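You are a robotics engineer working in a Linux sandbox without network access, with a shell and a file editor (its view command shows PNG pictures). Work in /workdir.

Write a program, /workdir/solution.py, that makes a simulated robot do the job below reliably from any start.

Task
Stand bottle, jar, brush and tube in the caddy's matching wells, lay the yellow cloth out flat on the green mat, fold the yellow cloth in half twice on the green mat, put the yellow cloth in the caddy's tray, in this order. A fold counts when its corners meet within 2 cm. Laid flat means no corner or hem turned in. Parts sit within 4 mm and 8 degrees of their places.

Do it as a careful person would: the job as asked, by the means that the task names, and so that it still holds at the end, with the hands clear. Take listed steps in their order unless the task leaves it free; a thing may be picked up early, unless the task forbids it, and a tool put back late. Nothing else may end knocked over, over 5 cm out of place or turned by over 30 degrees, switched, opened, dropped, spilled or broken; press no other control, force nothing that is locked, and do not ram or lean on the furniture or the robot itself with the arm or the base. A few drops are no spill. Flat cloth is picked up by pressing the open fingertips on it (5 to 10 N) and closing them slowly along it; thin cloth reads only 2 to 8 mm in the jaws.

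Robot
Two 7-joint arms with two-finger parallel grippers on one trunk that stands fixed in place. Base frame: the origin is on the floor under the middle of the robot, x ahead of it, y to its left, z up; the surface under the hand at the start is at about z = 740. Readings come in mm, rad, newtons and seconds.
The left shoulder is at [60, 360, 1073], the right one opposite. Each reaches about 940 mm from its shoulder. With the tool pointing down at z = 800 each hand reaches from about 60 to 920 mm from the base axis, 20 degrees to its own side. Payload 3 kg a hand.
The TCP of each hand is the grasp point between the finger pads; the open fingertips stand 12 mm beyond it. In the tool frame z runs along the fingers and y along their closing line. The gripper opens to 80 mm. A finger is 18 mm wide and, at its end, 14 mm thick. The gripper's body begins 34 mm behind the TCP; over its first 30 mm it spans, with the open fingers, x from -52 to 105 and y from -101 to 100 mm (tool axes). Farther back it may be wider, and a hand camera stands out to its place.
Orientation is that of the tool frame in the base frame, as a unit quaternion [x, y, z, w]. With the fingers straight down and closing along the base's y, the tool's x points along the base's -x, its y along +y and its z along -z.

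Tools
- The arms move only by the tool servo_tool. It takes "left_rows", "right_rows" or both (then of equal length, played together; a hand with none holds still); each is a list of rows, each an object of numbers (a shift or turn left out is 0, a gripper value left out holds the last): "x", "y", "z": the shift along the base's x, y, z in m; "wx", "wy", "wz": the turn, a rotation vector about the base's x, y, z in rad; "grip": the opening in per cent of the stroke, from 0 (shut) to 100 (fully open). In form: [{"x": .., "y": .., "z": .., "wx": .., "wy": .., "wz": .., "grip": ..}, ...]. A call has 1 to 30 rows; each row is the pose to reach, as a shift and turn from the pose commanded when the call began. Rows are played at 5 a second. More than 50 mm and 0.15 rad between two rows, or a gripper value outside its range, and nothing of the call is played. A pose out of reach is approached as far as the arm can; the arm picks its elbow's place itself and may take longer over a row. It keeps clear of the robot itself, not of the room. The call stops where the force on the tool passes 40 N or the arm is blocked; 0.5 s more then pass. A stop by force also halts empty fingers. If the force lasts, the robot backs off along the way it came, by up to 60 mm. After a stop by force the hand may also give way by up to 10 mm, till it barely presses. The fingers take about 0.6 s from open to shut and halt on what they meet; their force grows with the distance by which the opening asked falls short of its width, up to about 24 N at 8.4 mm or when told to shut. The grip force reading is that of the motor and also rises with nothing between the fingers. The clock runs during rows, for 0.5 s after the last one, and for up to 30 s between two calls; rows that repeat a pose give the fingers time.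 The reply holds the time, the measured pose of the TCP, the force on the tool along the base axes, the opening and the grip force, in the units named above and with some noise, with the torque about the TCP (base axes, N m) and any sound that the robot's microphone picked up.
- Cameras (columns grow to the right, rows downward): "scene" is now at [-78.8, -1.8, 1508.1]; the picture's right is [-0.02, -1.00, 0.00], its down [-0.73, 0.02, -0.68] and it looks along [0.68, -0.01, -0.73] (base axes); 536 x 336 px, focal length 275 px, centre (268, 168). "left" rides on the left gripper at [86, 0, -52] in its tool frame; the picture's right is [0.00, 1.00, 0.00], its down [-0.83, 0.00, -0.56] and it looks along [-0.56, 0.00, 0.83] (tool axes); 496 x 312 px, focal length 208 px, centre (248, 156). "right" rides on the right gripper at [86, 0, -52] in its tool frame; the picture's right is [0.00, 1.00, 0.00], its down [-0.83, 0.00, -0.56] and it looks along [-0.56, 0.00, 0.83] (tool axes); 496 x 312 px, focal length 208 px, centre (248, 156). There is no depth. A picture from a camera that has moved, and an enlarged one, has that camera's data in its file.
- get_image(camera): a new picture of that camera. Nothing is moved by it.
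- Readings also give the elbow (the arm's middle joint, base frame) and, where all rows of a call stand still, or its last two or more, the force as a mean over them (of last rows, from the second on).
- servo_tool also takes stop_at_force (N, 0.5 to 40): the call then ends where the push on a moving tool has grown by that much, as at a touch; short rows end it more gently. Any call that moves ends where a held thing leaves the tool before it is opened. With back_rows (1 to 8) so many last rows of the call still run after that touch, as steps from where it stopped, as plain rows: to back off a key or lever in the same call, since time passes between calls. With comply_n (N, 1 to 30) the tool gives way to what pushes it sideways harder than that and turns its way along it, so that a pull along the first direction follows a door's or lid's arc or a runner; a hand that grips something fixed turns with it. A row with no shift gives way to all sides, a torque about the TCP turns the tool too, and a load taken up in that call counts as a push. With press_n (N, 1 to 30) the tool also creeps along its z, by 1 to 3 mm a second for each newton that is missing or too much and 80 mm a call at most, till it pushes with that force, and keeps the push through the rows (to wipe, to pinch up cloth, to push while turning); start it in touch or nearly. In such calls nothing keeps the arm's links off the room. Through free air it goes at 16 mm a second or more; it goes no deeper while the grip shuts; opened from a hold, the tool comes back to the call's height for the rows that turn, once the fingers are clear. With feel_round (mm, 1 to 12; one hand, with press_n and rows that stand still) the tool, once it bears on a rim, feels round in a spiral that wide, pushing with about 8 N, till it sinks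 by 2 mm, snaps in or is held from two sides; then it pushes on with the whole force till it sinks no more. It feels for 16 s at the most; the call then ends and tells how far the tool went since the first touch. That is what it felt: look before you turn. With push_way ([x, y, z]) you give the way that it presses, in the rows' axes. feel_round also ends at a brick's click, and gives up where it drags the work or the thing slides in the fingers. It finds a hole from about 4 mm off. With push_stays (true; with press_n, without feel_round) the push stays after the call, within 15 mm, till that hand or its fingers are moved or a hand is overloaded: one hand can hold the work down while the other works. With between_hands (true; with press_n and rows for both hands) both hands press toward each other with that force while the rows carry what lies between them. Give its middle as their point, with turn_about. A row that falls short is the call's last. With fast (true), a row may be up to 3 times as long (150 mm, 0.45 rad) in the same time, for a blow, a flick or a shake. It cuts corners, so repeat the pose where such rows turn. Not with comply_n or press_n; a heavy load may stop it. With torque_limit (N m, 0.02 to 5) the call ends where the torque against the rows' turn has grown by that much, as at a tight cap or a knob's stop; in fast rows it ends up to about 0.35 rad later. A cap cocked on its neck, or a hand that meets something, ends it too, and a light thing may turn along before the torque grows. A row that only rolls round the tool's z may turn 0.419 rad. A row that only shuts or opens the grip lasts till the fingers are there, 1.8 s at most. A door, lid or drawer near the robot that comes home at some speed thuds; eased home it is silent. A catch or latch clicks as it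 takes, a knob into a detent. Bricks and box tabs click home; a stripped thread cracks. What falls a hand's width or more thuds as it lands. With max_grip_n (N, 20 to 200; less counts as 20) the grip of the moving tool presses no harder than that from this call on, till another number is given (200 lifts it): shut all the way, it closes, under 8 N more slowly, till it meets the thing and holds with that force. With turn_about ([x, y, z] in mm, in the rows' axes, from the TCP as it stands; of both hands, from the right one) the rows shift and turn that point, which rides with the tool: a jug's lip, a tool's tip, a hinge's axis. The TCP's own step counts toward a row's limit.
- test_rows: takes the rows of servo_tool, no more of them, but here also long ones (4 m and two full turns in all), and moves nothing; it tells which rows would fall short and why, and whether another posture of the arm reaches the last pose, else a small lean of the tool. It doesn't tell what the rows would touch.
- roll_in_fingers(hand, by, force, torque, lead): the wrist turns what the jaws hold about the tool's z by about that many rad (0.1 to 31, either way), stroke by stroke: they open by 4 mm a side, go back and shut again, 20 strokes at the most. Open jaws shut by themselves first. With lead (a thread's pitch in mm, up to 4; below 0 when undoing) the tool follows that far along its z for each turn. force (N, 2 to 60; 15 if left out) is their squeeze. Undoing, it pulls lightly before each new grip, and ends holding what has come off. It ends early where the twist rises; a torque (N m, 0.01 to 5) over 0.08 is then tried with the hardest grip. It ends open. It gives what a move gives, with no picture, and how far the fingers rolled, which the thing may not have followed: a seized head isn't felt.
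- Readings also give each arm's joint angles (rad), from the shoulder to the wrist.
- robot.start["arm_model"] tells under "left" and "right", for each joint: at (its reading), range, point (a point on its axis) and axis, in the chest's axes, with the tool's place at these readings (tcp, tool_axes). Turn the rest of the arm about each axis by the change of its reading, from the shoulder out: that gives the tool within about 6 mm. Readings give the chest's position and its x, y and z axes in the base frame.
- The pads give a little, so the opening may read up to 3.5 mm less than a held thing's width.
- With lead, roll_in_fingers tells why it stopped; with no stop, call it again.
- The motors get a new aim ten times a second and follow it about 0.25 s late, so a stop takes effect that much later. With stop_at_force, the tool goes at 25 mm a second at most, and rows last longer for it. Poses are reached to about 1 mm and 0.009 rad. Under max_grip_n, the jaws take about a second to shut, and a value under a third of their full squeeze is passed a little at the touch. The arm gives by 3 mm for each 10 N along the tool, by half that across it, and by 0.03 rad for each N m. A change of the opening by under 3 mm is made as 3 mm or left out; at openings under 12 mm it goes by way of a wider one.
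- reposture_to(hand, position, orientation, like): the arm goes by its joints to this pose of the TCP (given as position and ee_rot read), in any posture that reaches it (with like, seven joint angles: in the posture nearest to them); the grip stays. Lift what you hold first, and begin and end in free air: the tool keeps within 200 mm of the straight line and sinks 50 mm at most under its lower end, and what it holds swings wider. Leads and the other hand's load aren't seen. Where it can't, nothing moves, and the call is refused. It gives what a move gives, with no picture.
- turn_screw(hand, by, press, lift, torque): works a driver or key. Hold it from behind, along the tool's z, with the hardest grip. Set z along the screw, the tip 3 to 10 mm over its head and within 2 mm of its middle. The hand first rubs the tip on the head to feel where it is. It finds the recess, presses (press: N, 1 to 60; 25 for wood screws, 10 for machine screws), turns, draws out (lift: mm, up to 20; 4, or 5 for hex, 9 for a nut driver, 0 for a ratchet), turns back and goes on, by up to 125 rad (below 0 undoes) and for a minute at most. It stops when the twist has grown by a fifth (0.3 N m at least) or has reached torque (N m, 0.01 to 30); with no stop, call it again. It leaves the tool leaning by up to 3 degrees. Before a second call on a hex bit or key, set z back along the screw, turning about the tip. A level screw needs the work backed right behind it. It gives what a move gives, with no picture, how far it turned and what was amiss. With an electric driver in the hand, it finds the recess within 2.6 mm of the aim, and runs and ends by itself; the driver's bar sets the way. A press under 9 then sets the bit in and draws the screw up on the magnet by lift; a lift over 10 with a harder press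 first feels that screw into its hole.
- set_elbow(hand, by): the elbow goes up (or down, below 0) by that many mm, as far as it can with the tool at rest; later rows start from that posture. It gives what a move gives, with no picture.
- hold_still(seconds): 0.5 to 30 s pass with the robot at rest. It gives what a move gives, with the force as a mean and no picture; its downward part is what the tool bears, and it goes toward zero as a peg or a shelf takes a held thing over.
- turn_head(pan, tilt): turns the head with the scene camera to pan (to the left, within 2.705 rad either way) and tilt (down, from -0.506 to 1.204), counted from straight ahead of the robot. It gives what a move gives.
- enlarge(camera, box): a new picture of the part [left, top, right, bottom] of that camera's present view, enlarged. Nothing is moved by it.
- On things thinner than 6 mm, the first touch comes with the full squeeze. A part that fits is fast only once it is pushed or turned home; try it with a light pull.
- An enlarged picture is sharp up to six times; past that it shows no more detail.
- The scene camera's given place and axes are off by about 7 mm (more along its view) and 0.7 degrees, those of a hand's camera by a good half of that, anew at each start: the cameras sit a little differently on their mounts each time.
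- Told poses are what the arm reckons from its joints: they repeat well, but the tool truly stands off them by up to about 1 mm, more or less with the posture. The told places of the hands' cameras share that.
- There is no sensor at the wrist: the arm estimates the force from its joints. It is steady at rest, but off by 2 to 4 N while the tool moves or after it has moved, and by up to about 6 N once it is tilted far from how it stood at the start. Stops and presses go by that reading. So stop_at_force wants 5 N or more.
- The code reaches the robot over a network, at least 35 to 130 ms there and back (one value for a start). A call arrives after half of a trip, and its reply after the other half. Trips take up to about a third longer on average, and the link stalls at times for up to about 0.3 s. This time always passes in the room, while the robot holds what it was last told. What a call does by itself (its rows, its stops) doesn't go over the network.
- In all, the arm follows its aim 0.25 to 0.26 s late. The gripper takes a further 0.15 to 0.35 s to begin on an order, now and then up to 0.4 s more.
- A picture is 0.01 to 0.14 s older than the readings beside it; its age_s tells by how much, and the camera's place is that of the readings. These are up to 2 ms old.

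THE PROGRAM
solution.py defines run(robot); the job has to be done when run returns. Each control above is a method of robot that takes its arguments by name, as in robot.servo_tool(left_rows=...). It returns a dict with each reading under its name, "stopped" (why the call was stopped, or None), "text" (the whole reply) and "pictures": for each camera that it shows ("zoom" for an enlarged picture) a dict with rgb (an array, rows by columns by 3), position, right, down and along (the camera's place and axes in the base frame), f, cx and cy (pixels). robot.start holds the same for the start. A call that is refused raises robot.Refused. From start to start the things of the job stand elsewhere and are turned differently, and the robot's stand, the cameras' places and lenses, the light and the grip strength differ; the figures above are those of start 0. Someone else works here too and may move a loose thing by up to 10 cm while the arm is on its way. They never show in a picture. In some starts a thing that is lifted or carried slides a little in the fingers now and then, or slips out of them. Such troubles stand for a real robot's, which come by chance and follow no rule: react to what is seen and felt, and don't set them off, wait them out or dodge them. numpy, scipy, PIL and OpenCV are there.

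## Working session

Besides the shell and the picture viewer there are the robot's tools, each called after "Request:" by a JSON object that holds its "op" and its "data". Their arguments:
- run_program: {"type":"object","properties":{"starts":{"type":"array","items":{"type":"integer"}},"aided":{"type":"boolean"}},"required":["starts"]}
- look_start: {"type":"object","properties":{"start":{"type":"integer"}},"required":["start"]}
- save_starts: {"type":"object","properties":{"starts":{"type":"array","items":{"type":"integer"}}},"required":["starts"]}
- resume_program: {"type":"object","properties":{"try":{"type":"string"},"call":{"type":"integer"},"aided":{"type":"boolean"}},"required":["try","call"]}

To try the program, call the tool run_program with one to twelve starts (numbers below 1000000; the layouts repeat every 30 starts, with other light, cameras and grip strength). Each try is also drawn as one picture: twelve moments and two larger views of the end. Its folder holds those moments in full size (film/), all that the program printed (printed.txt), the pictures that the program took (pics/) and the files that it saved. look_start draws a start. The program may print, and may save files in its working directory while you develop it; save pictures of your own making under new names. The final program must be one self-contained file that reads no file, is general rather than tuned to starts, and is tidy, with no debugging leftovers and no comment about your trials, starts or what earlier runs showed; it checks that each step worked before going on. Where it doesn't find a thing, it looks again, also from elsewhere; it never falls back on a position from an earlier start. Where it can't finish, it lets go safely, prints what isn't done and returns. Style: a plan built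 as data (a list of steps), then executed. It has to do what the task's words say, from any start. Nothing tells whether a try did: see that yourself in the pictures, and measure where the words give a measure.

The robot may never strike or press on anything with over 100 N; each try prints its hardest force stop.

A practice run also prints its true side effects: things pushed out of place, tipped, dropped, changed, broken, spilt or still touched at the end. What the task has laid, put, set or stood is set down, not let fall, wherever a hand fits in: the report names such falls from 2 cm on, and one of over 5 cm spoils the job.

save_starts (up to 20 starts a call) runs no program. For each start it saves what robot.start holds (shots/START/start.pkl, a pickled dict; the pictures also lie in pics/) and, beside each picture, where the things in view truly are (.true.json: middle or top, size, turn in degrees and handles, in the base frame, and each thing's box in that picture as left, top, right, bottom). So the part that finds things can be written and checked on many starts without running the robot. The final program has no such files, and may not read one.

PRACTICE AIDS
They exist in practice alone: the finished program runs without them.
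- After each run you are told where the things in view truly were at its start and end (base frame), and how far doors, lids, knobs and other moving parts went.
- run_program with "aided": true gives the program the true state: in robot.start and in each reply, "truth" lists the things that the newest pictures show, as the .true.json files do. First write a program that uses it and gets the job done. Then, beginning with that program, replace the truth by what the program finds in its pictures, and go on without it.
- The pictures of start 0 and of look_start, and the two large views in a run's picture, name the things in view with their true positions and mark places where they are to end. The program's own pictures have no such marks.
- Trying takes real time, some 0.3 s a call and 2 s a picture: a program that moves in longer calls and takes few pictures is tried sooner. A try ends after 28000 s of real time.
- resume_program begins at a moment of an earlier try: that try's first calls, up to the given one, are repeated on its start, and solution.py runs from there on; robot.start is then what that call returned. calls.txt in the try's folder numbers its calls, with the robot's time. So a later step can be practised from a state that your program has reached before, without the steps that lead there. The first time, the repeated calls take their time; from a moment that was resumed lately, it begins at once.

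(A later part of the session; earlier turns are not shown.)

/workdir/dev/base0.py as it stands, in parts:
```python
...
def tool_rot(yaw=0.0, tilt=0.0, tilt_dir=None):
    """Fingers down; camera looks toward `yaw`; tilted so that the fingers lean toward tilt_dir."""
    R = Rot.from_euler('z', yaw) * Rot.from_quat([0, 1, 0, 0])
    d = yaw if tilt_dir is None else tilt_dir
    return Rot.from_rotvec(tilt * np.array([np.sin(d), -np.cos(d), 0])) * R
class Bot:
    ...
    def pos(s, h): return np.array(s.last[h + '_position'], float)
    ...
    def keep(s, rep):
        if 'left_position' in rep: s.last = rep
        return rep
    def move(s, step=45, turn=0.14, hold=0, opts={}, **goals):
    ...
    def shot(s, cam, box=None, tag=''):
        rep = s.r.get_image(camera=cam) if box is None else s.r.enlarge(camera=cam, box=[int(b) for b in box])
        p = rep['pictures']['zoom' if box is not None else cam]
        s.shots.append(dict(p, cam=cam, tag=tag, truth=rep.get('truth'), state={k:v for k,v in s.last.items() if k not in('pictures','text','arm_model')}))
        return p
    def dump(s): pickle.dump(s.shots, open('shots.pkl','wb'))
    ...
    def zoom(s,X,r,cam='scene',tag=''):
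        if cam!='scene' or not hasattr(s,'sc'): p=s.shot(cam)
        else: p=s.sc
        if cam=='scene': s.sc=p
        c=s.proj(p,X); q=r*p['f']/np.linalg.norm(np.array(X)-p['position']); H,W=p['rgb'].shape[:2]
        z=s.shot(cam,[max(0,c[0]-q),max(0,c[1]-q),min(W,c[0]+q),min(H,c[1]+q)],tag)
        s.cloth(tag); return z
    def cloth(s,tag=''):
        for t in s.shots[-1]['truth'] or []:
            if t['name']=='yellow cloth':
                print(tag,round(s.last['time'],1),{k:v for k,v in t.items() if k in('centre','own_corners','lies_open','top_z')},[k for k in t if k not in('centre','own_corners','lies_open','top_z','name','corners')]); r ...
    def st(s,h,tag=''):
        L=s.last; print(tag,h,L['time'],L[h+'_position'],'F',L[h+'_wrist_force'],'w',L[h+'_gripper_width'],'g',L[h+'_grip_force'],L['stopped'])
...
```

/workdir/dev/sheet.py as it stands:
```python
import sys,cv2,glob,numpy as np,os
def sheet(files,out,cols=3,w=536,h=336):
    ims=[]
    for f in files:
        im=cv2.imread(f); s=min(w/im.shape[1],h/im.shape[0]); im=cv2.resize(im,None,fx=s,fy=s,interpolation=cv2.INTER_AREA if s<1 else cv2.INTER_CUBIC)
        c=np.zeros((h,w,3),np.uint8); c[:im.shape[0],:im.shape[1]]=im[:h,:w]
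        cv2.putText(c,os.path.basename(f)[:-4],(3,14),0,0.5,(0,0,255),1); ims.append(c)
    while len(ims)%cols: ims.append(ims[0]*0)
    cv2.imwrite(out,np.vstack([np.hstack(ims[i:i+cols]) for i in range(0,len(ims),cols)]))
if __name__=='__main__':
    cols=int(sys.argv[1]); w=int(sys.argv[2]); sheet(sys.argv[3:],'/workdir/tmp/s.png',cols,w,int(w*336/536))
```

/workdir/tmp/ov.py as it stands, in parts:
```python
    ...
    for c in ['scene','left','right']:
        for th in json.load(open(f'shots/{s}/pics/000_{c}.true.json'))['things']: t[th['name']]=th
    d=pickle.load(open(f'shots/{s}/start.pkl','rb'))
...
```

View /workdir/tmp/s.png

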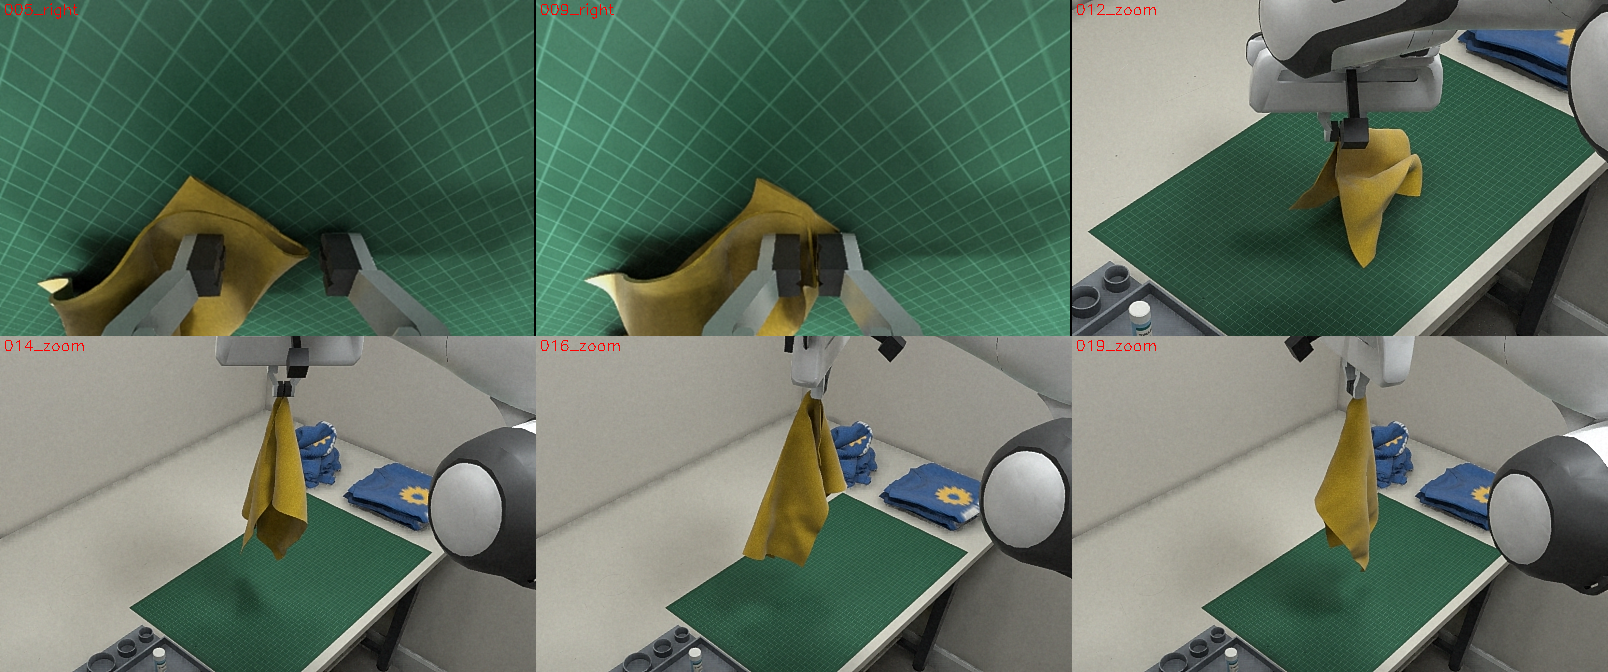

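```bash
cd /workdir; python3 - <<'E'
import pickle,json
T={}
for s in range(30):
    d=pickle.load(open(f'/workdir/shots/{s}/start.pkl','rb'))
    t={}
    for c in ['scene','left','right']:
        for th in json.load(open(f'shots/{s}/pics/000_{c}.true.json'))['things']: t[th['name']]=th
    print(s,t['cleaning caddy']['centre'][:2],end=' | ')
    T[s]=d['left_position']
open('dev/ids.py','w').write('START_IDS='+repr(T)+'''
def start_id(robot):
    return min(START_IDS,key=lambda k:np.linalg.norm(np.array(START_IDS[k])-robot.start['left_position']))
''')
E
cat >> dev/base0.py <<'E'
    def path(s,h,pts,step=40,**opts):
        P=np.vstack([s.pos(h),pts]); L=np.r_[0,np.cumsum(np.linalg.norm(np.diff(P,axis=0),axis=1))]
        n=int(np.ceil(L[-1]/step)); Q=np.stack([np.interp(np.linspace(0,L[-1],n+1),L,P[:,k]) for k in range(3)],1)
        for i in range(0,n,30):
            s.keep(s.r.servo_tool(**{h+'_rows':[dict(zip('xyz',map(float,(q-Q[i])/1000))) for q in Q[i+1:i+31]]},**opts))
    def grab(s,h,xy,yaw,opening=50,force=7,tilt=0):
        s.move(**{h:([*xy,max(830,s.pos(h)[2])],tool_rot(yaw,tilt),opening)})
        s.move(**{h:([*xy,790],)}); s.move(**{h:([*xy,762],)},step=15)
        s.keep(s.r.servo_tool(**{h+'_rows':[dict(grip=opening)]*3},press_n=force)); s.st(h,'pressed')
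        s.shot(h)
        s.keep(s.r.servo_tool(**{h+'_rows':[dict(grip=0)]*3},press_n=force)); s.st(h,'shut')
        s.keep(s.r.servo_tool(**{h+'_rows':[dict(grip=0)]*3})); s.st(h,'shut')
        s.shot(h)
def wrap(a,lo=-np.pi/2): return (a-lo)%np.pi+lo
U=np.array([.7071,-.7071,0]); V=np.array([.7071,.7071,0])
def M(u,v,z): return np.array([827,-191,740.])+u*U+v*V+[0,0,z]
E
cat dev/base0.py dev/ids.py > solution.py; cat >> solution.py <<'E'
def run(robot):
    b=Bot(robot); t=time.time(); k={0:0,2:1,4:2,5:3}[start_id(robot)]
    b.move(left=([450,400,1000],))
    b.grab('right',[733,-134],0)
    b.path('right',[[733,-134,1120],M(-250,-30,380),M(-250,-30,320),M(-150,-40,150),M(-20,-60,50),M(80,-80,25)])
    b.move(right=(None,None,60),hold=2); b.move(right=(M(50,-100,200),)); b.move(right=([550,-450,1000],))
    b.zoom(M(-100,0,0),300); c=np.array(b.cloth()['own_corners']); cen=np.array(b.cloth()['centre'])
    tip=c[np.argmin(c@U)]; d=(cen-tip)[:2]; d/=np.linalg.norm(d); a=np.arctan2(d[1],d[0])
    inset,ang,op=[(30,np.pi/2,40),(30,0,40),(12,np.pi/2,50),(20,0,70)][k]
    b.grab('right',tip[:2]+inset*d,wrap(a+ang),op)
    b.path('right',[M(-200,-30,250),M(-200,-30,480)]); b.st('right')
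    for yaw in (-1.2,0,1.2):
        b.move(right=(None,tool_rot(yaw)));b.zoom(M(-200,-30,270),280)
    b.move(right=(None,tool_rot(wrap(a+ang))))
    b.path('right',[M(-270,-30,440),M(-220,-30,300),M(-100,-40,150),M(20,-60,50),M(100,-80,25)])
    b.move(right=(None,None,60),hold=2); b.move(right=(M(50,-100,200),)); b.move(right=([550,-450,1000],))
    b.zoom(M(-100,0,0),300)
    b.dump(); print(time.time()-t)
E
```

```text
0 [506.0, 103.0] | 1 [506.0, 173.0] | 2 [506.0, 103.0] | 3 [470.0, 138.0] | 4 [506.0, 103.0] | 5 [506.0, 103.0] | 6 [470.0, 138.0] | 7 [506.0, 173.0] | 8 [470.0, 209.0] | 9 [506.0, 103.0] | 10 [506.0, 103.0] | 11 [506.0, 103.0] | 12 [506.0, 103.0] | 13 [470.0, 138.0] | 14 [506.0, 103.0] | 15 [470.0, 138.0] | 16 [506.0, 103.0] | 17 [435.0, 173.0] | 18 [435.0, 173.0] | 19 [470.0, 138.0] | 20 [506.0, 103.0] | 21 [506.0, 103.0] | 22 [506.0, 103.0] | 23 [506.0, 103.0] | 24 [435.0, 173.0] | 25 [506.0, 103.0] | 26 [506.0, 103.0] | 27 [506.0, 173.0] | 28 [506.0, 103.0] | 29 [470.0, 138.0] | 
```

Request:
{"op": "run_program", "data": {"starts": [0,2,4,5], "aided": true}}

```text
start 0: the program ran to its end; ended at 58 s after 36 calls; force stops 0; side effects: none; picture: runs/006_start0/film.png
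truly, at the start (base frame, mm): alcohol bottle middle [477.0, 152.0, 788.0], turned -45.0 degrees; flux jar middle [481.0, 7.0, 765.0], turned -45.0 degrees; dusting brush middle [407.0, 74.0, 783.0], turned -45.0 degrees; swab tube middle [548.0, 81.0, 778.0], turned -45.0 degrees; yellow cloth middle [819.0, -204.0, 758.0], its own corners [[892.0, -138.0, 741.0], [866.0, -225.0, 741.0], [788.0, -258.0, 744.0], [729.0, -131.0, 741.0]], 21% lying open; caddy's tray top [481.0, 78.0, 744.0], turned -45.0 degrees; cleaning caddy middle [506.0, 103.0, 751.0], turned -45.0 degrees
truly, at the end (base frame, mm): alcohol bottle middle [477.0, 152.0, 788.0], turned -45.0 degrees; flux jar middle [481.0, 7.0, 765.0], turned -45.0 degrees; dusting brush middle [407.0, 74.0, 783.0], turned -45.0 degrees; swab tube middle [548.0, 81.0, 778.0], turned -45.0 degrees; yellow cloth middle [781.0, -235.0, 750.0], its own corners [[882.0, -346.0, 741.0], [844.0, -311.0, 761.0], [741.0, -255.0, 742.0], [732.0, -204.0, 745.0]], 36% lying open; green mat top [827.0, -191.0, 740.0], turned -45.0 degrees; caddy's tray top [481.0, 78.0, 744.0], turned -45.0 degrees; cleaning caddy middle [506.0, 103.0, 751.0], turned -45.0 degrees
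pressed right 6.8 [732.7, -133.6, 756.2] F [-2.4, -0.9, 3.6] w 40.0 g 0.1 None
shut right 8.8 [733.4, -134.0, 755.8] F [-2.1, -1.1, 7.1] w 2.8 g 24.1 None
shut right 9.9 [733.4, -134.0, 755.8] F [-2.0, -1.1, 7.2] w 2.8 g 23.7 None
 21.8 {'centre': [782.0, -185.0, 746.0], 'top_z': 764.0, 'own_corners': [[711.0, -62.0, 745.0], [691.0, -60.0, 750.0], [709.0, -248.0, 744.0], [758.0, -265.0, 754.0]], 'lies_open': 0.49} []
 21.8 {'centre': [782.0, -185.0, 746.0], 'top_z': 764.0, 'own_corners': [[711.0, -62.0, 745.0], [691.0, -60.0, 750.0], [709.0, -248.0, 744.0], [758.0, -265.0, 754.0]], 'lies_open': 0.49} []
 21.8 {'centre': [782.0, -185.0, 746.0], 'top_z': 764.0, 'own_corners': [[711.0, -62.0, 745.0], [691.0, -60.0, 750.0], [709.0, -248.0, 744.0], [758.0, -265.0, 754.0]], 'lies_open': 0.49} []
pressed right 29.4 [709.0, -83.8, 754.4] F [-2.8, -1.5, 5.1] w 32.2 g 0.0 None
shut right 32.3 [709.8, -83.7, 754.5] F [-1.7, -1.5, 7.1] w 2.6 g 24.4 None
shut right 33.4 [709.8, -83.7, 754.5] F [-1.7, -1.4, 7.2] w 2.6 g 24.5 None
 right 36.4 [662.4, -71.7, 1216.5] F [-1.8, -0.5, 0.2] w 2.6 g 23.9 None
 39.8 {'centre': [663.0, -74.0, 1072.0], 'top_z': 1229.0, 'own_corners': [[666.0, -78.0, 1229.0], [682.0, -66.0, 1199.0], [576.0, -2.0, 978.0], [615.0, -29.0, 952.0]], 'lies_open': 0.12} []
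 42.2 {'centre': [664.0, -74.0, 1071.0], 'top_z': 1229.0, 'own_corners': [[671.0, -72.0, 1229.0], [664.0, -52.0, 1199.0], [590.0, -149.0, 977.0], [611.0, -110.0, 951.0]], 'lies_open': 0.12} []
 44.6 {'centre': [668.0, -72.0, 1071.0], 'top_z': 1229.0, 'own_corners': [[666.0, -64.0, 1229.0], [645.0, -65.0, 1198.0], [713.0, -163.0, 976.0], [680.0, -136.0, 952.0]], 'lies_open': 0.11} []
 57.9 {'centre': [781.0, -235.0, 750.0], 'top_z': 787.0, 'own_corners': [[882.0, -346.0, 741.0], [844.0, -311.0, 761.0], [741.0, -255.0, 742.0], [732.0, -204.0, 745.0]], 'lies_open': 0.36} []
115.37103343009949

start 2: the program ran to its end; ended at 57 s after 36 calls; force stops 0; side effects: none; picture: runs/006_start2/film.png
truly, at the start (base frame, mm): alcohol bottle middle [477.0, 152.0, 788.0], turned -45.0 degrees; flux jar middle [481.0, 7.0, 765.0], turned -45.0 degrees; dusting brush middle [407.0, 74.0, 783.0], turned -45.0 degrees; swab tube middle [548.0, 81.0, 778.0], turned -45.0 degrees; yellow cloth middle [819.0, -204.0, 758.0], its own corners [[892.0, -138.0, 741.0], [866.0, -225.0, 741.0], [788.0, -258.0, 744.0], [729.0, -131.0, 741.0]], 21% lying open; green mat top [827.0, -191.0, 740.0], turned -45.0 degrees; caddy's tray top [481.0, 78.0, 744.0], turned -45.0 degrees; cleaning caddy middle [506.0, 103.0, 751.0], turned -45.0 degrees
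truly, at the end (base frame, mm): alcohol bottle middle [477.0, 152.0, 788.0], turned -45.0 degrees; flux jar middle [481.0, 7.0, 765.0], turned -45.0 degrees; dusting brush middle [407.0, 74.0, 783.0], turned -45.0 degrees; swab tube middle [548.0, 81.0, 778.0], turned -45.0 degrees; yellow cloth middle [786.0, -200.0, 748.0], its own corners [[750.0, -112.0, 741.0], [708.0, -58.0, 741.0], [723.0, -224.0, 764.0], [788.0, -233.0, 746.0]], 38% lying open; green mat top [827.0, -191.0, 740.0], turned -45.0 degrees; caddy's tray top [481.0, 78.0, 744.0], turned -45.0 degrees; cleaning caddy middle [506.0, 103.0, 751.0], turned -45.0 degrees
pressed right 7.1 [733.8, -133.4, 756.8] F [-1.4, -0.8, 6.8] w 40.0 g 0.6 None
shut right 8.9 [733.9, -133.4, 756.9] F [-0.6, -1.4, 7.6] w 2.6 g 41.6 None
shut right 10.1 [733.9, -133.4, 756.9] F [-0.6, -1.4, 7.6] w 2.6 g 41.8 None
 21.4 {'centre': [782.0, -203.0, 749.0], 'top_z': 773.0, 'own_corners': [[749.0, -112.0, 741.0], [715.0, -65.0, 741.0], [720.0, -223.0, 772.0], [780.0, -230.0, 747.0]], 'lies_open': 0.37} []
 21.4 {'centre': [782.0, -203.0, 749.0], 'top_z': 773.0, 'own_corners': [[749.0, -112.0, 741.0], [715.0, -65.0, 741.0], [720.0, -223.0, 772.0], [780.0, -230.0, 747.0]], 'lies_open': 0.37} []
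 21.4 {'centre': [782.0, -203.0, 749.0], 'top_z': 773.0, 'own_corners': [[749.0, -112.0, 741.0], [715.0, -65.0, 741.0], [720.0, -223.0, 772.0], [780.0, -230.0, 747.0]], 'lies_open': 0.37} []
pressed right 27.7 [728.4, -92.5, 755.3] F [-1.0, -0.1, 3.9] w 31.6 g 0.1 None
shut right 33.8 [728.6, -92.4, 755.3] F [-0.5, 0.0, 6.2] w 1.2 g 1.1 None
shut right 34.9 [728.6, -92.4, 755.3] F [-0.6, 0.0, 6.1] w 1.2 g 1.5 None
 right 38.0 [663.8, -71.2, 1216.3] F [-0.6, 0.9, -0.5] w 0.9 g 0.0 None
 38.8 {'centre': [781.0, -201.0, 748.0], 'top_z': 771.0, 'own_corners': [[750.0, -112.0, 741.0], [709.0, -58.0, 741.0], [718.0, -219.0, 767.0], [780.0, -230.0, 746.0]], 'lies_open': 0.37} []
 41.2 {'centre': [781.0, -201.0, 748.0], 'top_z': 771.0, 'own_corners': [[750.0, -112.0, 741.0], [709.0, -58.0, 741.0], [718.0, -219.0, 767.0], [780.0, -230.0, 746.0]], 'lies_open': 0.37} []
 43.7 {'centre': [781.0, -201.0, 748.0], 'top_z': 771.0, 'own_corners': [[750.0, -112.0, 741.0], [709.0, -58.0, 741.0], [718.0, -219.0, 767.0], [780.0, -230.0, 746.0]], 'lies_open': 0.37} []
 57.3 {'centre': [786.0, -200.0, 748.0], 'top_z': 770.0, 'own_corners': [[750.0, -112.0, 741.0], [708.0, -58.0, 741.0], [723.0, -224.0, 764.0], [788.0, -233.0, 746.0]], 'lies_open': 0.38} []
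88.8977403640747

start 4: the program ran to its end; ended at 55 s after 36 calls; force stops 0; side effects: none; picture: runs/006_start4/film.png
truly, at the start (base frame, mm): alcohol bottle middle [477.0, 152.0, 788.0], turned -45.0 degrees; flux jar middle [481.0, 7.0, 765.0], turned -45.0 degrees; dusting brush middle [407.0, 74.0, 783.0], turned -45.0 degrees; swab tube middle [548.0, 81.0, 778.0], turned -45.0 degrees; yellow cloth middle [819.0, -204.0, 758.0], its own corners [[892.0, -138.0, 741.0], [866.0, -225.0, 741.0], [788.0, -258.0, 744.0], [729.0, -131.0, 741.0]], 21% lying open; green mat top [827.0, -191.0, 740.0], turned -45.0 degrees; caddy's tray top [481.0, 78.0, 744.0], turned -45.0 degrees; cleaning caddy middle [506.0, 103.0, 751.0], turned -45.0 degrees
truly, at the end (base frame, mm): alcohol bottle middle [477.0, 152.0, 788.0], turned -45.0 degrees; flux jar middle [481.0, 7.0, 765.0], turned -45.0 degrees; dusting brush middle [407.0, 74.0, 783.0], turned -45.0 degrees; swab tube middle [548.0, 81.0, 778.0], turned -45.0 degrees; yellow cloth middle [768.0, -166.0, 746.0], its own corners [[690.0, -41.0, 741.0], [722.0, -33.0, 743.0], [679.0, -307.0, 741.0], [749.0, -253.0, 754.0]], 49% lying open; green mat top [827.0, -191.0, 740.0], turned -45.0 degrees; caddy's tray top [481.0, 78.0, 744.0], turned -45.0 degrees; cleaning caddy middle [506.0, 103.0, 751.0], turned -45.0 degrees
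pressed right 7.0 [733.4, -133.9, 755.6] F [1.9, -1.4, 5.0] w 40.1 g 0.1 None
shut right 8.6 [733.9, -134.2, 755.7] F [0.0, -2.0, 7.3] w 2.7 g 22.8 None
shut right 9.7 [733.9, -134.2, 755.7] F [0.0, -1.8, 7.2] w 2.7 g 23.3 None
 21.5 {'centre': [777.0, -182.0, 747.0], 'top_z': 764.0, 'own_corners': [[701.0, -56.0, 741.0], [733.0, -51.0, 744.0], [681.0, -315.0, 741.0], [758.0, -262.0, 756.0]], 'lies_open': 0.48} []
 21.5 {'centre': [777.0, -182.0, 747.0], 'top_z': 764.0, 'own_corners': [[701.0, -56.0, 741.0], [733.0, -51.0, 744.0], [681.0, -315.0, 741.0], [758.0, -262.0, 756.0]], 'lies_open': 0.48} []
 21.5 {'centre': [777.0, -182.0, 747.0], 'top_z': 764.0, 'own_corners': [[701.0, -56.0, 741.0], [733.0, -51.0, 744.0], [681.0, -315.0, 741.0], [758.0, -262.0, 756.0]], 'lies_open': 0.48} []
pressed right 29.6 [707.4, -65.9, 754.7] F [-0.2, -0.9, 2.6] w 39.9 g 0.2 None
shut right 31.6 [707.9, -65.6, 754.8] F [0.6, -1.6, 7.1] w 0.0 g 18.3 None
shut right 32.7 [707.9, -65.6, 754.8] F [0.6, -1.7, 7.0] w 0.0 g 18.0 None
 right 35.7 [662.9, -71.5, 1215.0] F [0.6, -0.6, -1.8] w 0.0 g 18.4 None
 38.8 {'centre': [768.0, -166.0, 746.0], 'top_z': 763.0, 'own_corners': [[690.0, -41.0, 741.0], [722.0, -33.0, 743.0], [679.0, -307.0, 741.0], [750.0, -248.0, 756.0]], 'lies_open': 0.49} []
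 41.2 {'centre': [768.0, -166.0, 746.0], 'top_z': 763.0, 'own_corners': [[690.0, -41.0, 741.0], [722.0, -33.0, 743.0], [679.0, -307.0, 741.0], [750.0, -248.0, 756.0]], 'lies_open': 0.49} []
 43.6 {'centre': [768.0, -166.0, 746.0], 'top_z': 763.0, 'own_corners': [[690.0, -41.0, 741.0], [722.0, -33.0, 743.0], [679.0, -307.0, 741.0], [750.0, -248.0, 756.0]], 'lies_open': 0.49} []
 55.3 {'centre': [768.0, -166.0, 746.0], 'top_z': 760.0, 'own_corners': [[690.0, -41.0, 741.0], [722.0, -33.0, 743.0], [679.0, -307.0, 741.0], [749.0, -253.0, 754.0]], 'lies_open': 0.49} []
78.2714204788208

start 5: the program ran to its end; ended at 56 s after 36 calls; force stops 0; side effects: none; picture: runs/006_start5/film.png
truly, at the start (base frame, mm): alcohol bottle middle [477.0, 152.0, 788.0], turned -45.0 degrees; flux jar middle [481.0, 7.0, 765.0], turned -45.0 degrees; dusting brush middle [407.0, 74.0, 783.0], turned -45.0 degrees; swab tube middle [548.0, 81.0, 778.0], turned -45.0 degrees; yellow cloth middle [819.0, -204.0, 758.0], its own corners [[892.0, -138.0, 741.0], [866.0, -225.0, 741.0], [788.0, -258.0, 744.0], [729.0, -131.0, 741.0]], 21% lying open; green mat top [827.0, -191.0, 740.0], turned -45.0 degrees; caddy's tray top [481.0, 78.0, 744.0], turned -45.0 degrees; cleaning caddy middle [506.0, 103.0, 751.0], turned -45.0 degrees
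truly, at the end (base frame, mm): alcohol bottle middle [477.0, 152.0, 788.0], turned -45.0 degrees; flux jar middle [481.0, 7.0, 765.0], turned -45.0 degrees; dusting brush middle [407.0, 74.0, 783.0], turned -45.0 degrees; swab tube middle [548.0, 81.0, 778.0], turned -45.0 degrees; yellow cloth middle [861.0, -277.0, 754.0], its own corners [[807.0, -303.0, 762.0], [760.0, -298.0, 754.0], [854.0, -188.0, 768.0], [863.0, -180.0, 741.0]], 20% lying open; green mat top [827.0, -191.0, 740.0], turned -45.0 degrees; caddy's tray top [481.0, 78.0, 744.0], turned -45.0 degrees; cleaning caddy middle [506.0, 103.0, 751.0], turned -45.0 degrees
pressed right 6.8 [732.1, -133.8, 757.0] F [-0.4, -0.2, 1.6] w 40.0 g 0.1 None
shut right 8.8 [732.9, -133.9, 756.4] F [-1.6, 0.2, 7.3] w 2.6 g 26.4 None
shut right 10.0 [732.9, -133.9, 756.4] F [-1.6, 0.2, 7.3] w 2.6 g 26.4 None
 22.0 {'centre': [782.0, -210.0, 752.0], 'top_z': 780.0, 'own_corners': [[721.0, -150.0, 741.0], [703.0, -197.0, 741.0], [720.0, -195.0, 773.0], [771.0, -234.0, 764.0]], 'lies_open': 0.22} []
 22.0 {'centre': [782.0, -210.0, 752.0], 'top_z': 780.0, 'own_corners': [[721.0, -150.0, 741.0], [703.0, -197.0, 741.0], [720.0, -195.0, 773.0], [771.0, -234.0, 764.0]], 'lies_open': 0.22} []
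 22.0 {'centre': [782.0, -210.0, 752.0], 'top_z': 780.0, 'own_corners': [[721.0, -150.0, 741.0], [703.0, -197.0, 741.0], [720.0, -195.0, 773.0], [771.0, -234.0, 764.0]], 'lies_open': 0.22} []
pressed right 28.8 [735.6, -164.7, 758.8] F [-0.7, -0.7, 3.1] w 55.9 g 0.0 None
shut right 31.6 [736.1, -163.9, 757.1] F [-0.6, -0.6, 6.8] w 4.3 g 25.5 None
shut right 32.8 [736.1, -163.9, 757.1] F [-0.4, -0.5, 6.9] w 4.3 g 26.1 None
 right 36.0 [664.2, -71.7, 1217.3] F [0.7, 0.4, -0.8] w 4.3 g 26.2 None
 37.4 {'centre': [676.0, -103.0, 1148.0], 'top_z': 1222.0, 'own_corners': [[642.0, -43.0, 1174.0], [627.0, -29.0, 1133.0], [693.0, -135.0, 1134.0], [719.0, -66.0, 1053.0]], 'lies_open': 0.14} []
 39.8 {'centre': [693.0, -73.0, 1143.0], 'top_z': 1222.0, 'own_corners': [[630.0, -81.0, 1173.0], [611.0, -84.0, 1134.0], [636.0, -43.0, 1084.0], [691.0, -12.0, 1047.0]], 'lies_open': 0.14} []
 42.2 {'centre': [675.0, -47.0, 1141.0], 'top_z': 1221.0, 'own_corners': [[662.0, -106.0, 1171.0], [658.0, -124.0, 1133.0], [630.0, -98.0, 1086.0], [618.0, -37.0, 1044.0]], 'lies_open': 0.14} []
 56.0 {'centre': [861.0, -277.0, 754.0], 'top_z': 781.0, 'own_corners': [[807.0, -303.0, 762.0], [760.0, -298.0, 754.0], [854.0, -188.0, 768.0], [863.0, -180.0, 741.0]], 'lies_open': 0.2} []
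129.87525486946106
```

```bash
cd /workdir; ds=$(ls -d runs/* | tail -4); for d in $ds; do echo $d; cat $d/printed.txt | cut -c1-260; done; python3 dev/sheet.py 5 400 $(for d in $ds; do ls $d/pics/*zoom.png; done)
```

```text
runs/006_start0
pressed right 6.8 [732.7, -133.6, 756.2] F [-2.4, -0.9, 3.6] w 40.0 g 0.1 None
shut right 8.8 [733.4, -134.0, 755.8] F [-2.1, -1.1, 7.1] w 2.8 g 24.1 None
shut right 9.9 [733.4, -134.0, 755.8] F [-2.0, -1.1, 7.2] w 2.8 g 23.7 None
 21.8 {'centre': [782.0, -185.0, 746.0], 'top_z': 764.0, 'own_corners': [[711.0, -62.0, 745.0], [691.0, -60.0, 750.0], [709.0, -248.0, 744.0], [758.0, -265.0, 754.0]], 'lies_open': 0.49} []
 21.8 {'centre': [782.0, -185.0, 746.0], 'top_z': 764.0, 'own_corners': [[711.0, -62.0, 745.0], [691.0, -60.0, 750.0], [709.0, -248.0, 744.0], [758.0, -265.0, 754.0]], 'lies_open': 0.49} []
 21.8 {'centre': [782.0, -185.0, 746.0], 'top_z': 764.0, 'own_corners': [[711.0, -62.0, 745.0], [691.0, -60.0, 750.0], [709.0, -248.0, 744.0], [758.0, -265.0, 754.0]], 'lies_open': 0.49} []
pressed right 29.4 [709.0, -83.8, 754.4] F [-2.8, -1.5, 5.1] w 32.2 g 0.0 None
shut right 32.3 [709.8, -83.7, 754.5] F [-1.7, -1.5, 7.1] w 2.6 g 24.4 None
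shut right 33.4 [709.8, -83.7, 754.5] F [-1.7, -1.4, 7.2] w 2.6 g 24.5 None
 right 36.4 [662.4, -71.7, 1216.5] F [-1.8, -0.5, 0.2] w 2.6 g 23.9 None
 39.8 {'centre': [663.0, -74.0, 1072.0], 'top_z': 1229.0, 'own_corners': [[666.0, -78.0, 1229.0], [682.0, -66.0, 1199.0], [576.0, -2.0, 978.0], [615.0, -29.0, 952.0]], 'lies_open': 0.12} []
 42.2 {'centre': [664.0, -74.0, 1071.0], 'top_z': 1229.0, 'own_corners': [[671.0, -72.0, 1229.0], [664.0, -52.0, 1199.0], [590.0, -149.0, 977.0], [611.0, -110.0, 951.0]], 'lies_open': 0.12} []
 44.6 {'centre': [668.0, -72.0, 1071.0], 'top_z': 1229.0, 'own_corners': [[666.0, -64.0, 1229.0], [645.0, -65.0, 1198.0], [713.0, -163.0, 976.0], [680.0, -136.0, 952.0]], 'lies_open': 0.11} []
 57.9 {'centre': [781.0, -235.0, 750.0], 'top_z': 787.0, 'own_corners': [[882.0, -346.0, 741.0], [844.0, -311.0, 761.0], [741.0, -255.0, 742.0], [732.0, -204.0, 745.0]], 'lies_open': 0.36} []
115.37103343009949
runs/006_start2
pressed right 7.1 [733.8, -133.4, 756.8] F [-1.4, -0.8, 6.8] w 40.0 g 0.6 None
shut right 8.9 [733.9, -133.4, 756.9] F [-0.6, -1.4, 7.6] w 2.6 g 41.6 None
shut right 10.1 [733.9, -133.4, 756.9] F [-0.6, -1.4, 7.6] w 2.6 g 41.8 None
 21.4 {'centre': [782.0, -203.0, 749.0], 'top_z': 773.0, 'own_corners': [[749.0, -112.0, 741.0], [715.0, -65.0, 741.0], [720.0, -223.0, 772.0], [780.0, -230.0, 747.0]], 'lies_open': 0.37} []
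 21.4 {'centre': [782.0, -203.0, 749.0], 'top_z': 773.0, 'own_corners': [[749.0, -112.0, 741.0], [715.0, -65.0, 741.0], [720.0, -223.0, 772.0], [780.0, -230.0, 747.0]], 'lies_open': 0.37} []
 21.4 {'centre': [782.0, -203.0, 749.0], 'top_z': 773.0, 'own_corners': [[749.0, -112.0, 741.0], [715.0, -65.0, 741.0], [720.0, -223.0, 772.0], [780.0, -230.0, 747.0]], 'lies_open': 0.37} []
pressed right 27.7 [728.4, -92.5, 755.3] F [-1.0, -0.1, 3.9] w 31.6 g 0.1 None
shut right 33.8 [728.6, -92.4, 755.3] F [-0.5, 0.0, 6.2] w 1.2 g 1.1 None
shut right 34.9 [728.6, -92.4, 755.3] F [-0.6, 0.0, 6.1] w 1.2 g 1.5 None
 right 38.0 [663.8, -71.2, 1216.3] F [-0.6, 0.9, -0.5] w 0.9 g 0.0 None
 38.8 {'centre': [781.0, -201.0, 748.0], 'top_z': 771.0, 'own_corners': [[750.0, -112.0, 741.0], [709.0, -58.0, 741.0], [718.0, -219.0, 767.0], [780.0, -230.0, 746.0]], 'lies_open': 0.37} []
 41.2 {'centre': [781.0, -201.0, 748.0], 'top_z': 771.0, 'own_corners': [[750.0, -112.0, 741.0], [709.0, -58.0, 741.0], [718.0, -219.0, 767.0], [780.0, -230.0, 746.0]], 'lies_open': 0.37} []
 43.7 {'centre': [781.0, -201.0, 748.0], 'top_z': 771.0, 'own_corners': [[750.0, -112.0, 741.0], [709.0, -58.0, 741.0], [718.0, -219.0, 767.0], [780.0, -230.0, 746.0]], 'lies_open': 0.37} []
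 57.3 {'centre': [786.0, -200.0, 748.0], 'top_z': 770.0, 'own_corners': [[750.0, -112.0, 741.0], [708.0, -58.0, 741.0], [723.0, -224.0, 764.0], [788.0, -233.0, 746.0]], 'lies_open': 0.38} []
88.8977403640747
runs/006_start4
pressed right 7.0 [733.4, -133.9, 755.6] F [1.9, -1.4, 5.0] w 40.1 g 0.1 None
shut right 8.6 [733.9, -134.2, 755.7] F [0.0, -2.0, 7.3] w 2.7 g 22.8 None
shut right 9.7 [733.9, -134.2, 755.7] F [0.0, -1.8, 7.2] w 2.7 g 23.3 None
 21.5 {'centre': [777.0, -182.0, 747.0], 'top_z': 764.0, 'own_corners': [[701.0, -56.0, 741.0], [733.0, -51.0, 744.0], [681.0, -315.0, 741.0], [758.0, -262.0, 756.0]], 'lies_open': 0.48} []
 21.5 {'centre': [777.0, -182.0, 747.0], 'top_z': 764.0, 'own_corners': [[701.0, -56.0, 741.0], [733.0, -51.0, 744.0], [681.0, -315.0, 741.0], [758.0, -262.0, 756.0]], 'lies_open': 0.48} []
 21.5 {'centre': [777.0, -182.0, 747.0], 'top_z': 764.0, 'own_corners': [[701.0, -56.0, 741.0], [733.0, -51.0, 744.0], [681.0, -315.0, 741.0], [758.0, -262.0, 756.0]], 'lies_open': 0.48} []
pressed right 29.6 [707.4, -65.9, 754.7] F [-0.2, -0.9, 2.6] w 39.9 g 0.2 None
shut right 31.6 [707.9, -65.6, 754.8] F [0.6, -1.6, 7.1] w 0.0 g 18.3 None
shut right 32.7 [707.9, -65.6, 754.8] F [0.6, -1.7, 7.0] w 0.0 g 18.0 None
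 right 35.7 [662.9, -71.5, 1215.0] F [0.6, -0.6, -1.8] w 0.0 g 18.4 None
 38.8 {'centre': [768.0, -166.0, 746.0], 'top_z': 763.0, 'own_corners': [[690.0, -41.0, 741.0], [722.0, -33.0, 743.0], [679.0, -307.0, 741.0], [750.0, -248.0, 756.0]], 'lies_open': 0.49} []
 41.2 {'centre': [768.0, -166.0, 746.0], 'top_z': 763.0, 'own_corners': [[690.0, -41.0, 741.0], [722.0, -33.0, 743.0], [679.0, -307.0, 741.0], [750.0, -248.0, 756.0]], 'lies_open': 0.49} []
 43.6 {'centre': [768.0, -166.0, 746.0], 'top_z': 763.0, 'own_corners': [[690.0, -41.0, 741.0], [722.0, -33.0, 743.0], [679.0, -307.0, 741.0], [750.0, -248.0, 756.0]], 'lies_open': 0.49} []
 55.3 {'centre': [768.0, -166.0, 746.0], 'top_z': 760.0, 'own_corners': [[690.0, -41.0, 741.0], [722.0, -33.0, 743.0], [679.0, -307.0, 741.0], [749.0, -253.0, 754.0]], 'lies_open': 0.49} []
78.2714204788208
runs/006_start5
pressed right 6.8 [732.1, -133.8, 757.0] F [-0.4, -0.2, 1.6] w 40.0 g 0.1 None
shut right 8.8 [732.9, -133.9, 756.4] F [-1.6, 0.2, 7.3] w 2.6 g 26.4 None
shut right 10.0 [732.9, -133.9, 756.4] F [-1.6, 0.2, 7.3] w 2.6 g 26.4 None
 22.0 {'centre': [782.0, -210.0, 752.0], 'top_z': 780.0, 'own_corners': [[721.0, -150.0, 741.0], [703.0, -197.0, 741.0], [720.0, -195.0, 773.0], [771.0, -234.0, 764.0]], 'lies_open': 0.22} []
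 22.0 {'centre': [782.0, -210.0, 752.0], 'top_z': 780.0, 'own_corners': [[721.0, -150.0, 741.0], [703.0, -197.0, 741.0], [720.0, -195.0, 773.0], [771.0, -234.0, 764.0]], 'lies_open': 0.22} []
 22.0 {'centre': [782.0, -210.0, 752.0], 'top_z': 780.0, 'own_corners': [[721.0, -150.0, 741.0], [703.0, -197.0, 741.0], [720.0, -195.0, 773.0], [771.0, -234.0, 764.0]], 'lies_open': 0.22} []
pressed right 28.8 [735.6, -164.7, 758.8] F [-0.7, -0.7, 3.1] w 55.9 g 0.0 None
shut right 31.6 [736.1, -163.9, 757.1] F [-0.6, -0.6, 6.8] w 4.3 g 25.5 None
shut right 32.8 [736.1, -163.9, 757.1] F [-0.4, -0.5, 6.9] w 4.3 g 26.1 None
 right 36.0 [664.2, -71.7, 1217.3] F [0.7, 0.4, -0.8] w 4.3 g 26.2 None
 37.4 {'centre': [676.0, -103.0, 1148.0], 'top_z': 1222.0, 'own_corners': [[642.0, -43.0, 1174.0], [627.0, -29.0, 1133.0], [693.0, -135.0, 1134.0], [719.0, -66.0, 1053.0]], 'lies_open': 0.14} []
 39.8 {'centre': [693.0, -73.0, 1143.0], 'top_z': 1222.0, 'own_corners': [[630.0, -81.0, 1173.0], [611.0, -84.0, 1134.0], [636.0, -43.0, 1084.0], [691.0, -12.0, 1047.0]], 'lies_open': 0.14} []
 42.2 {'centre': [675.0, -47.0, 1141.0], 'top_z': 1221.0, 'own_corners': [[662.0, -106.0, 1171.0], [658.0, -124.0, 1133.0], [630.0, -98.0, 1086.0], [618.0, -37.0, 1044.0]], 'lies_open': 0.14} []
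 56.0 {'centre': [861.0, -277.0, 754.0], 'top_z': 781.0, 'own_corners': [[807.0, -303.0, 762.0], [760.0, -298.0, 754.0], [854.0, -188.0, 768.0], [863.0, -180.0, 741.0]], 'lies_open': 0.2} []
129.87525486946106
```

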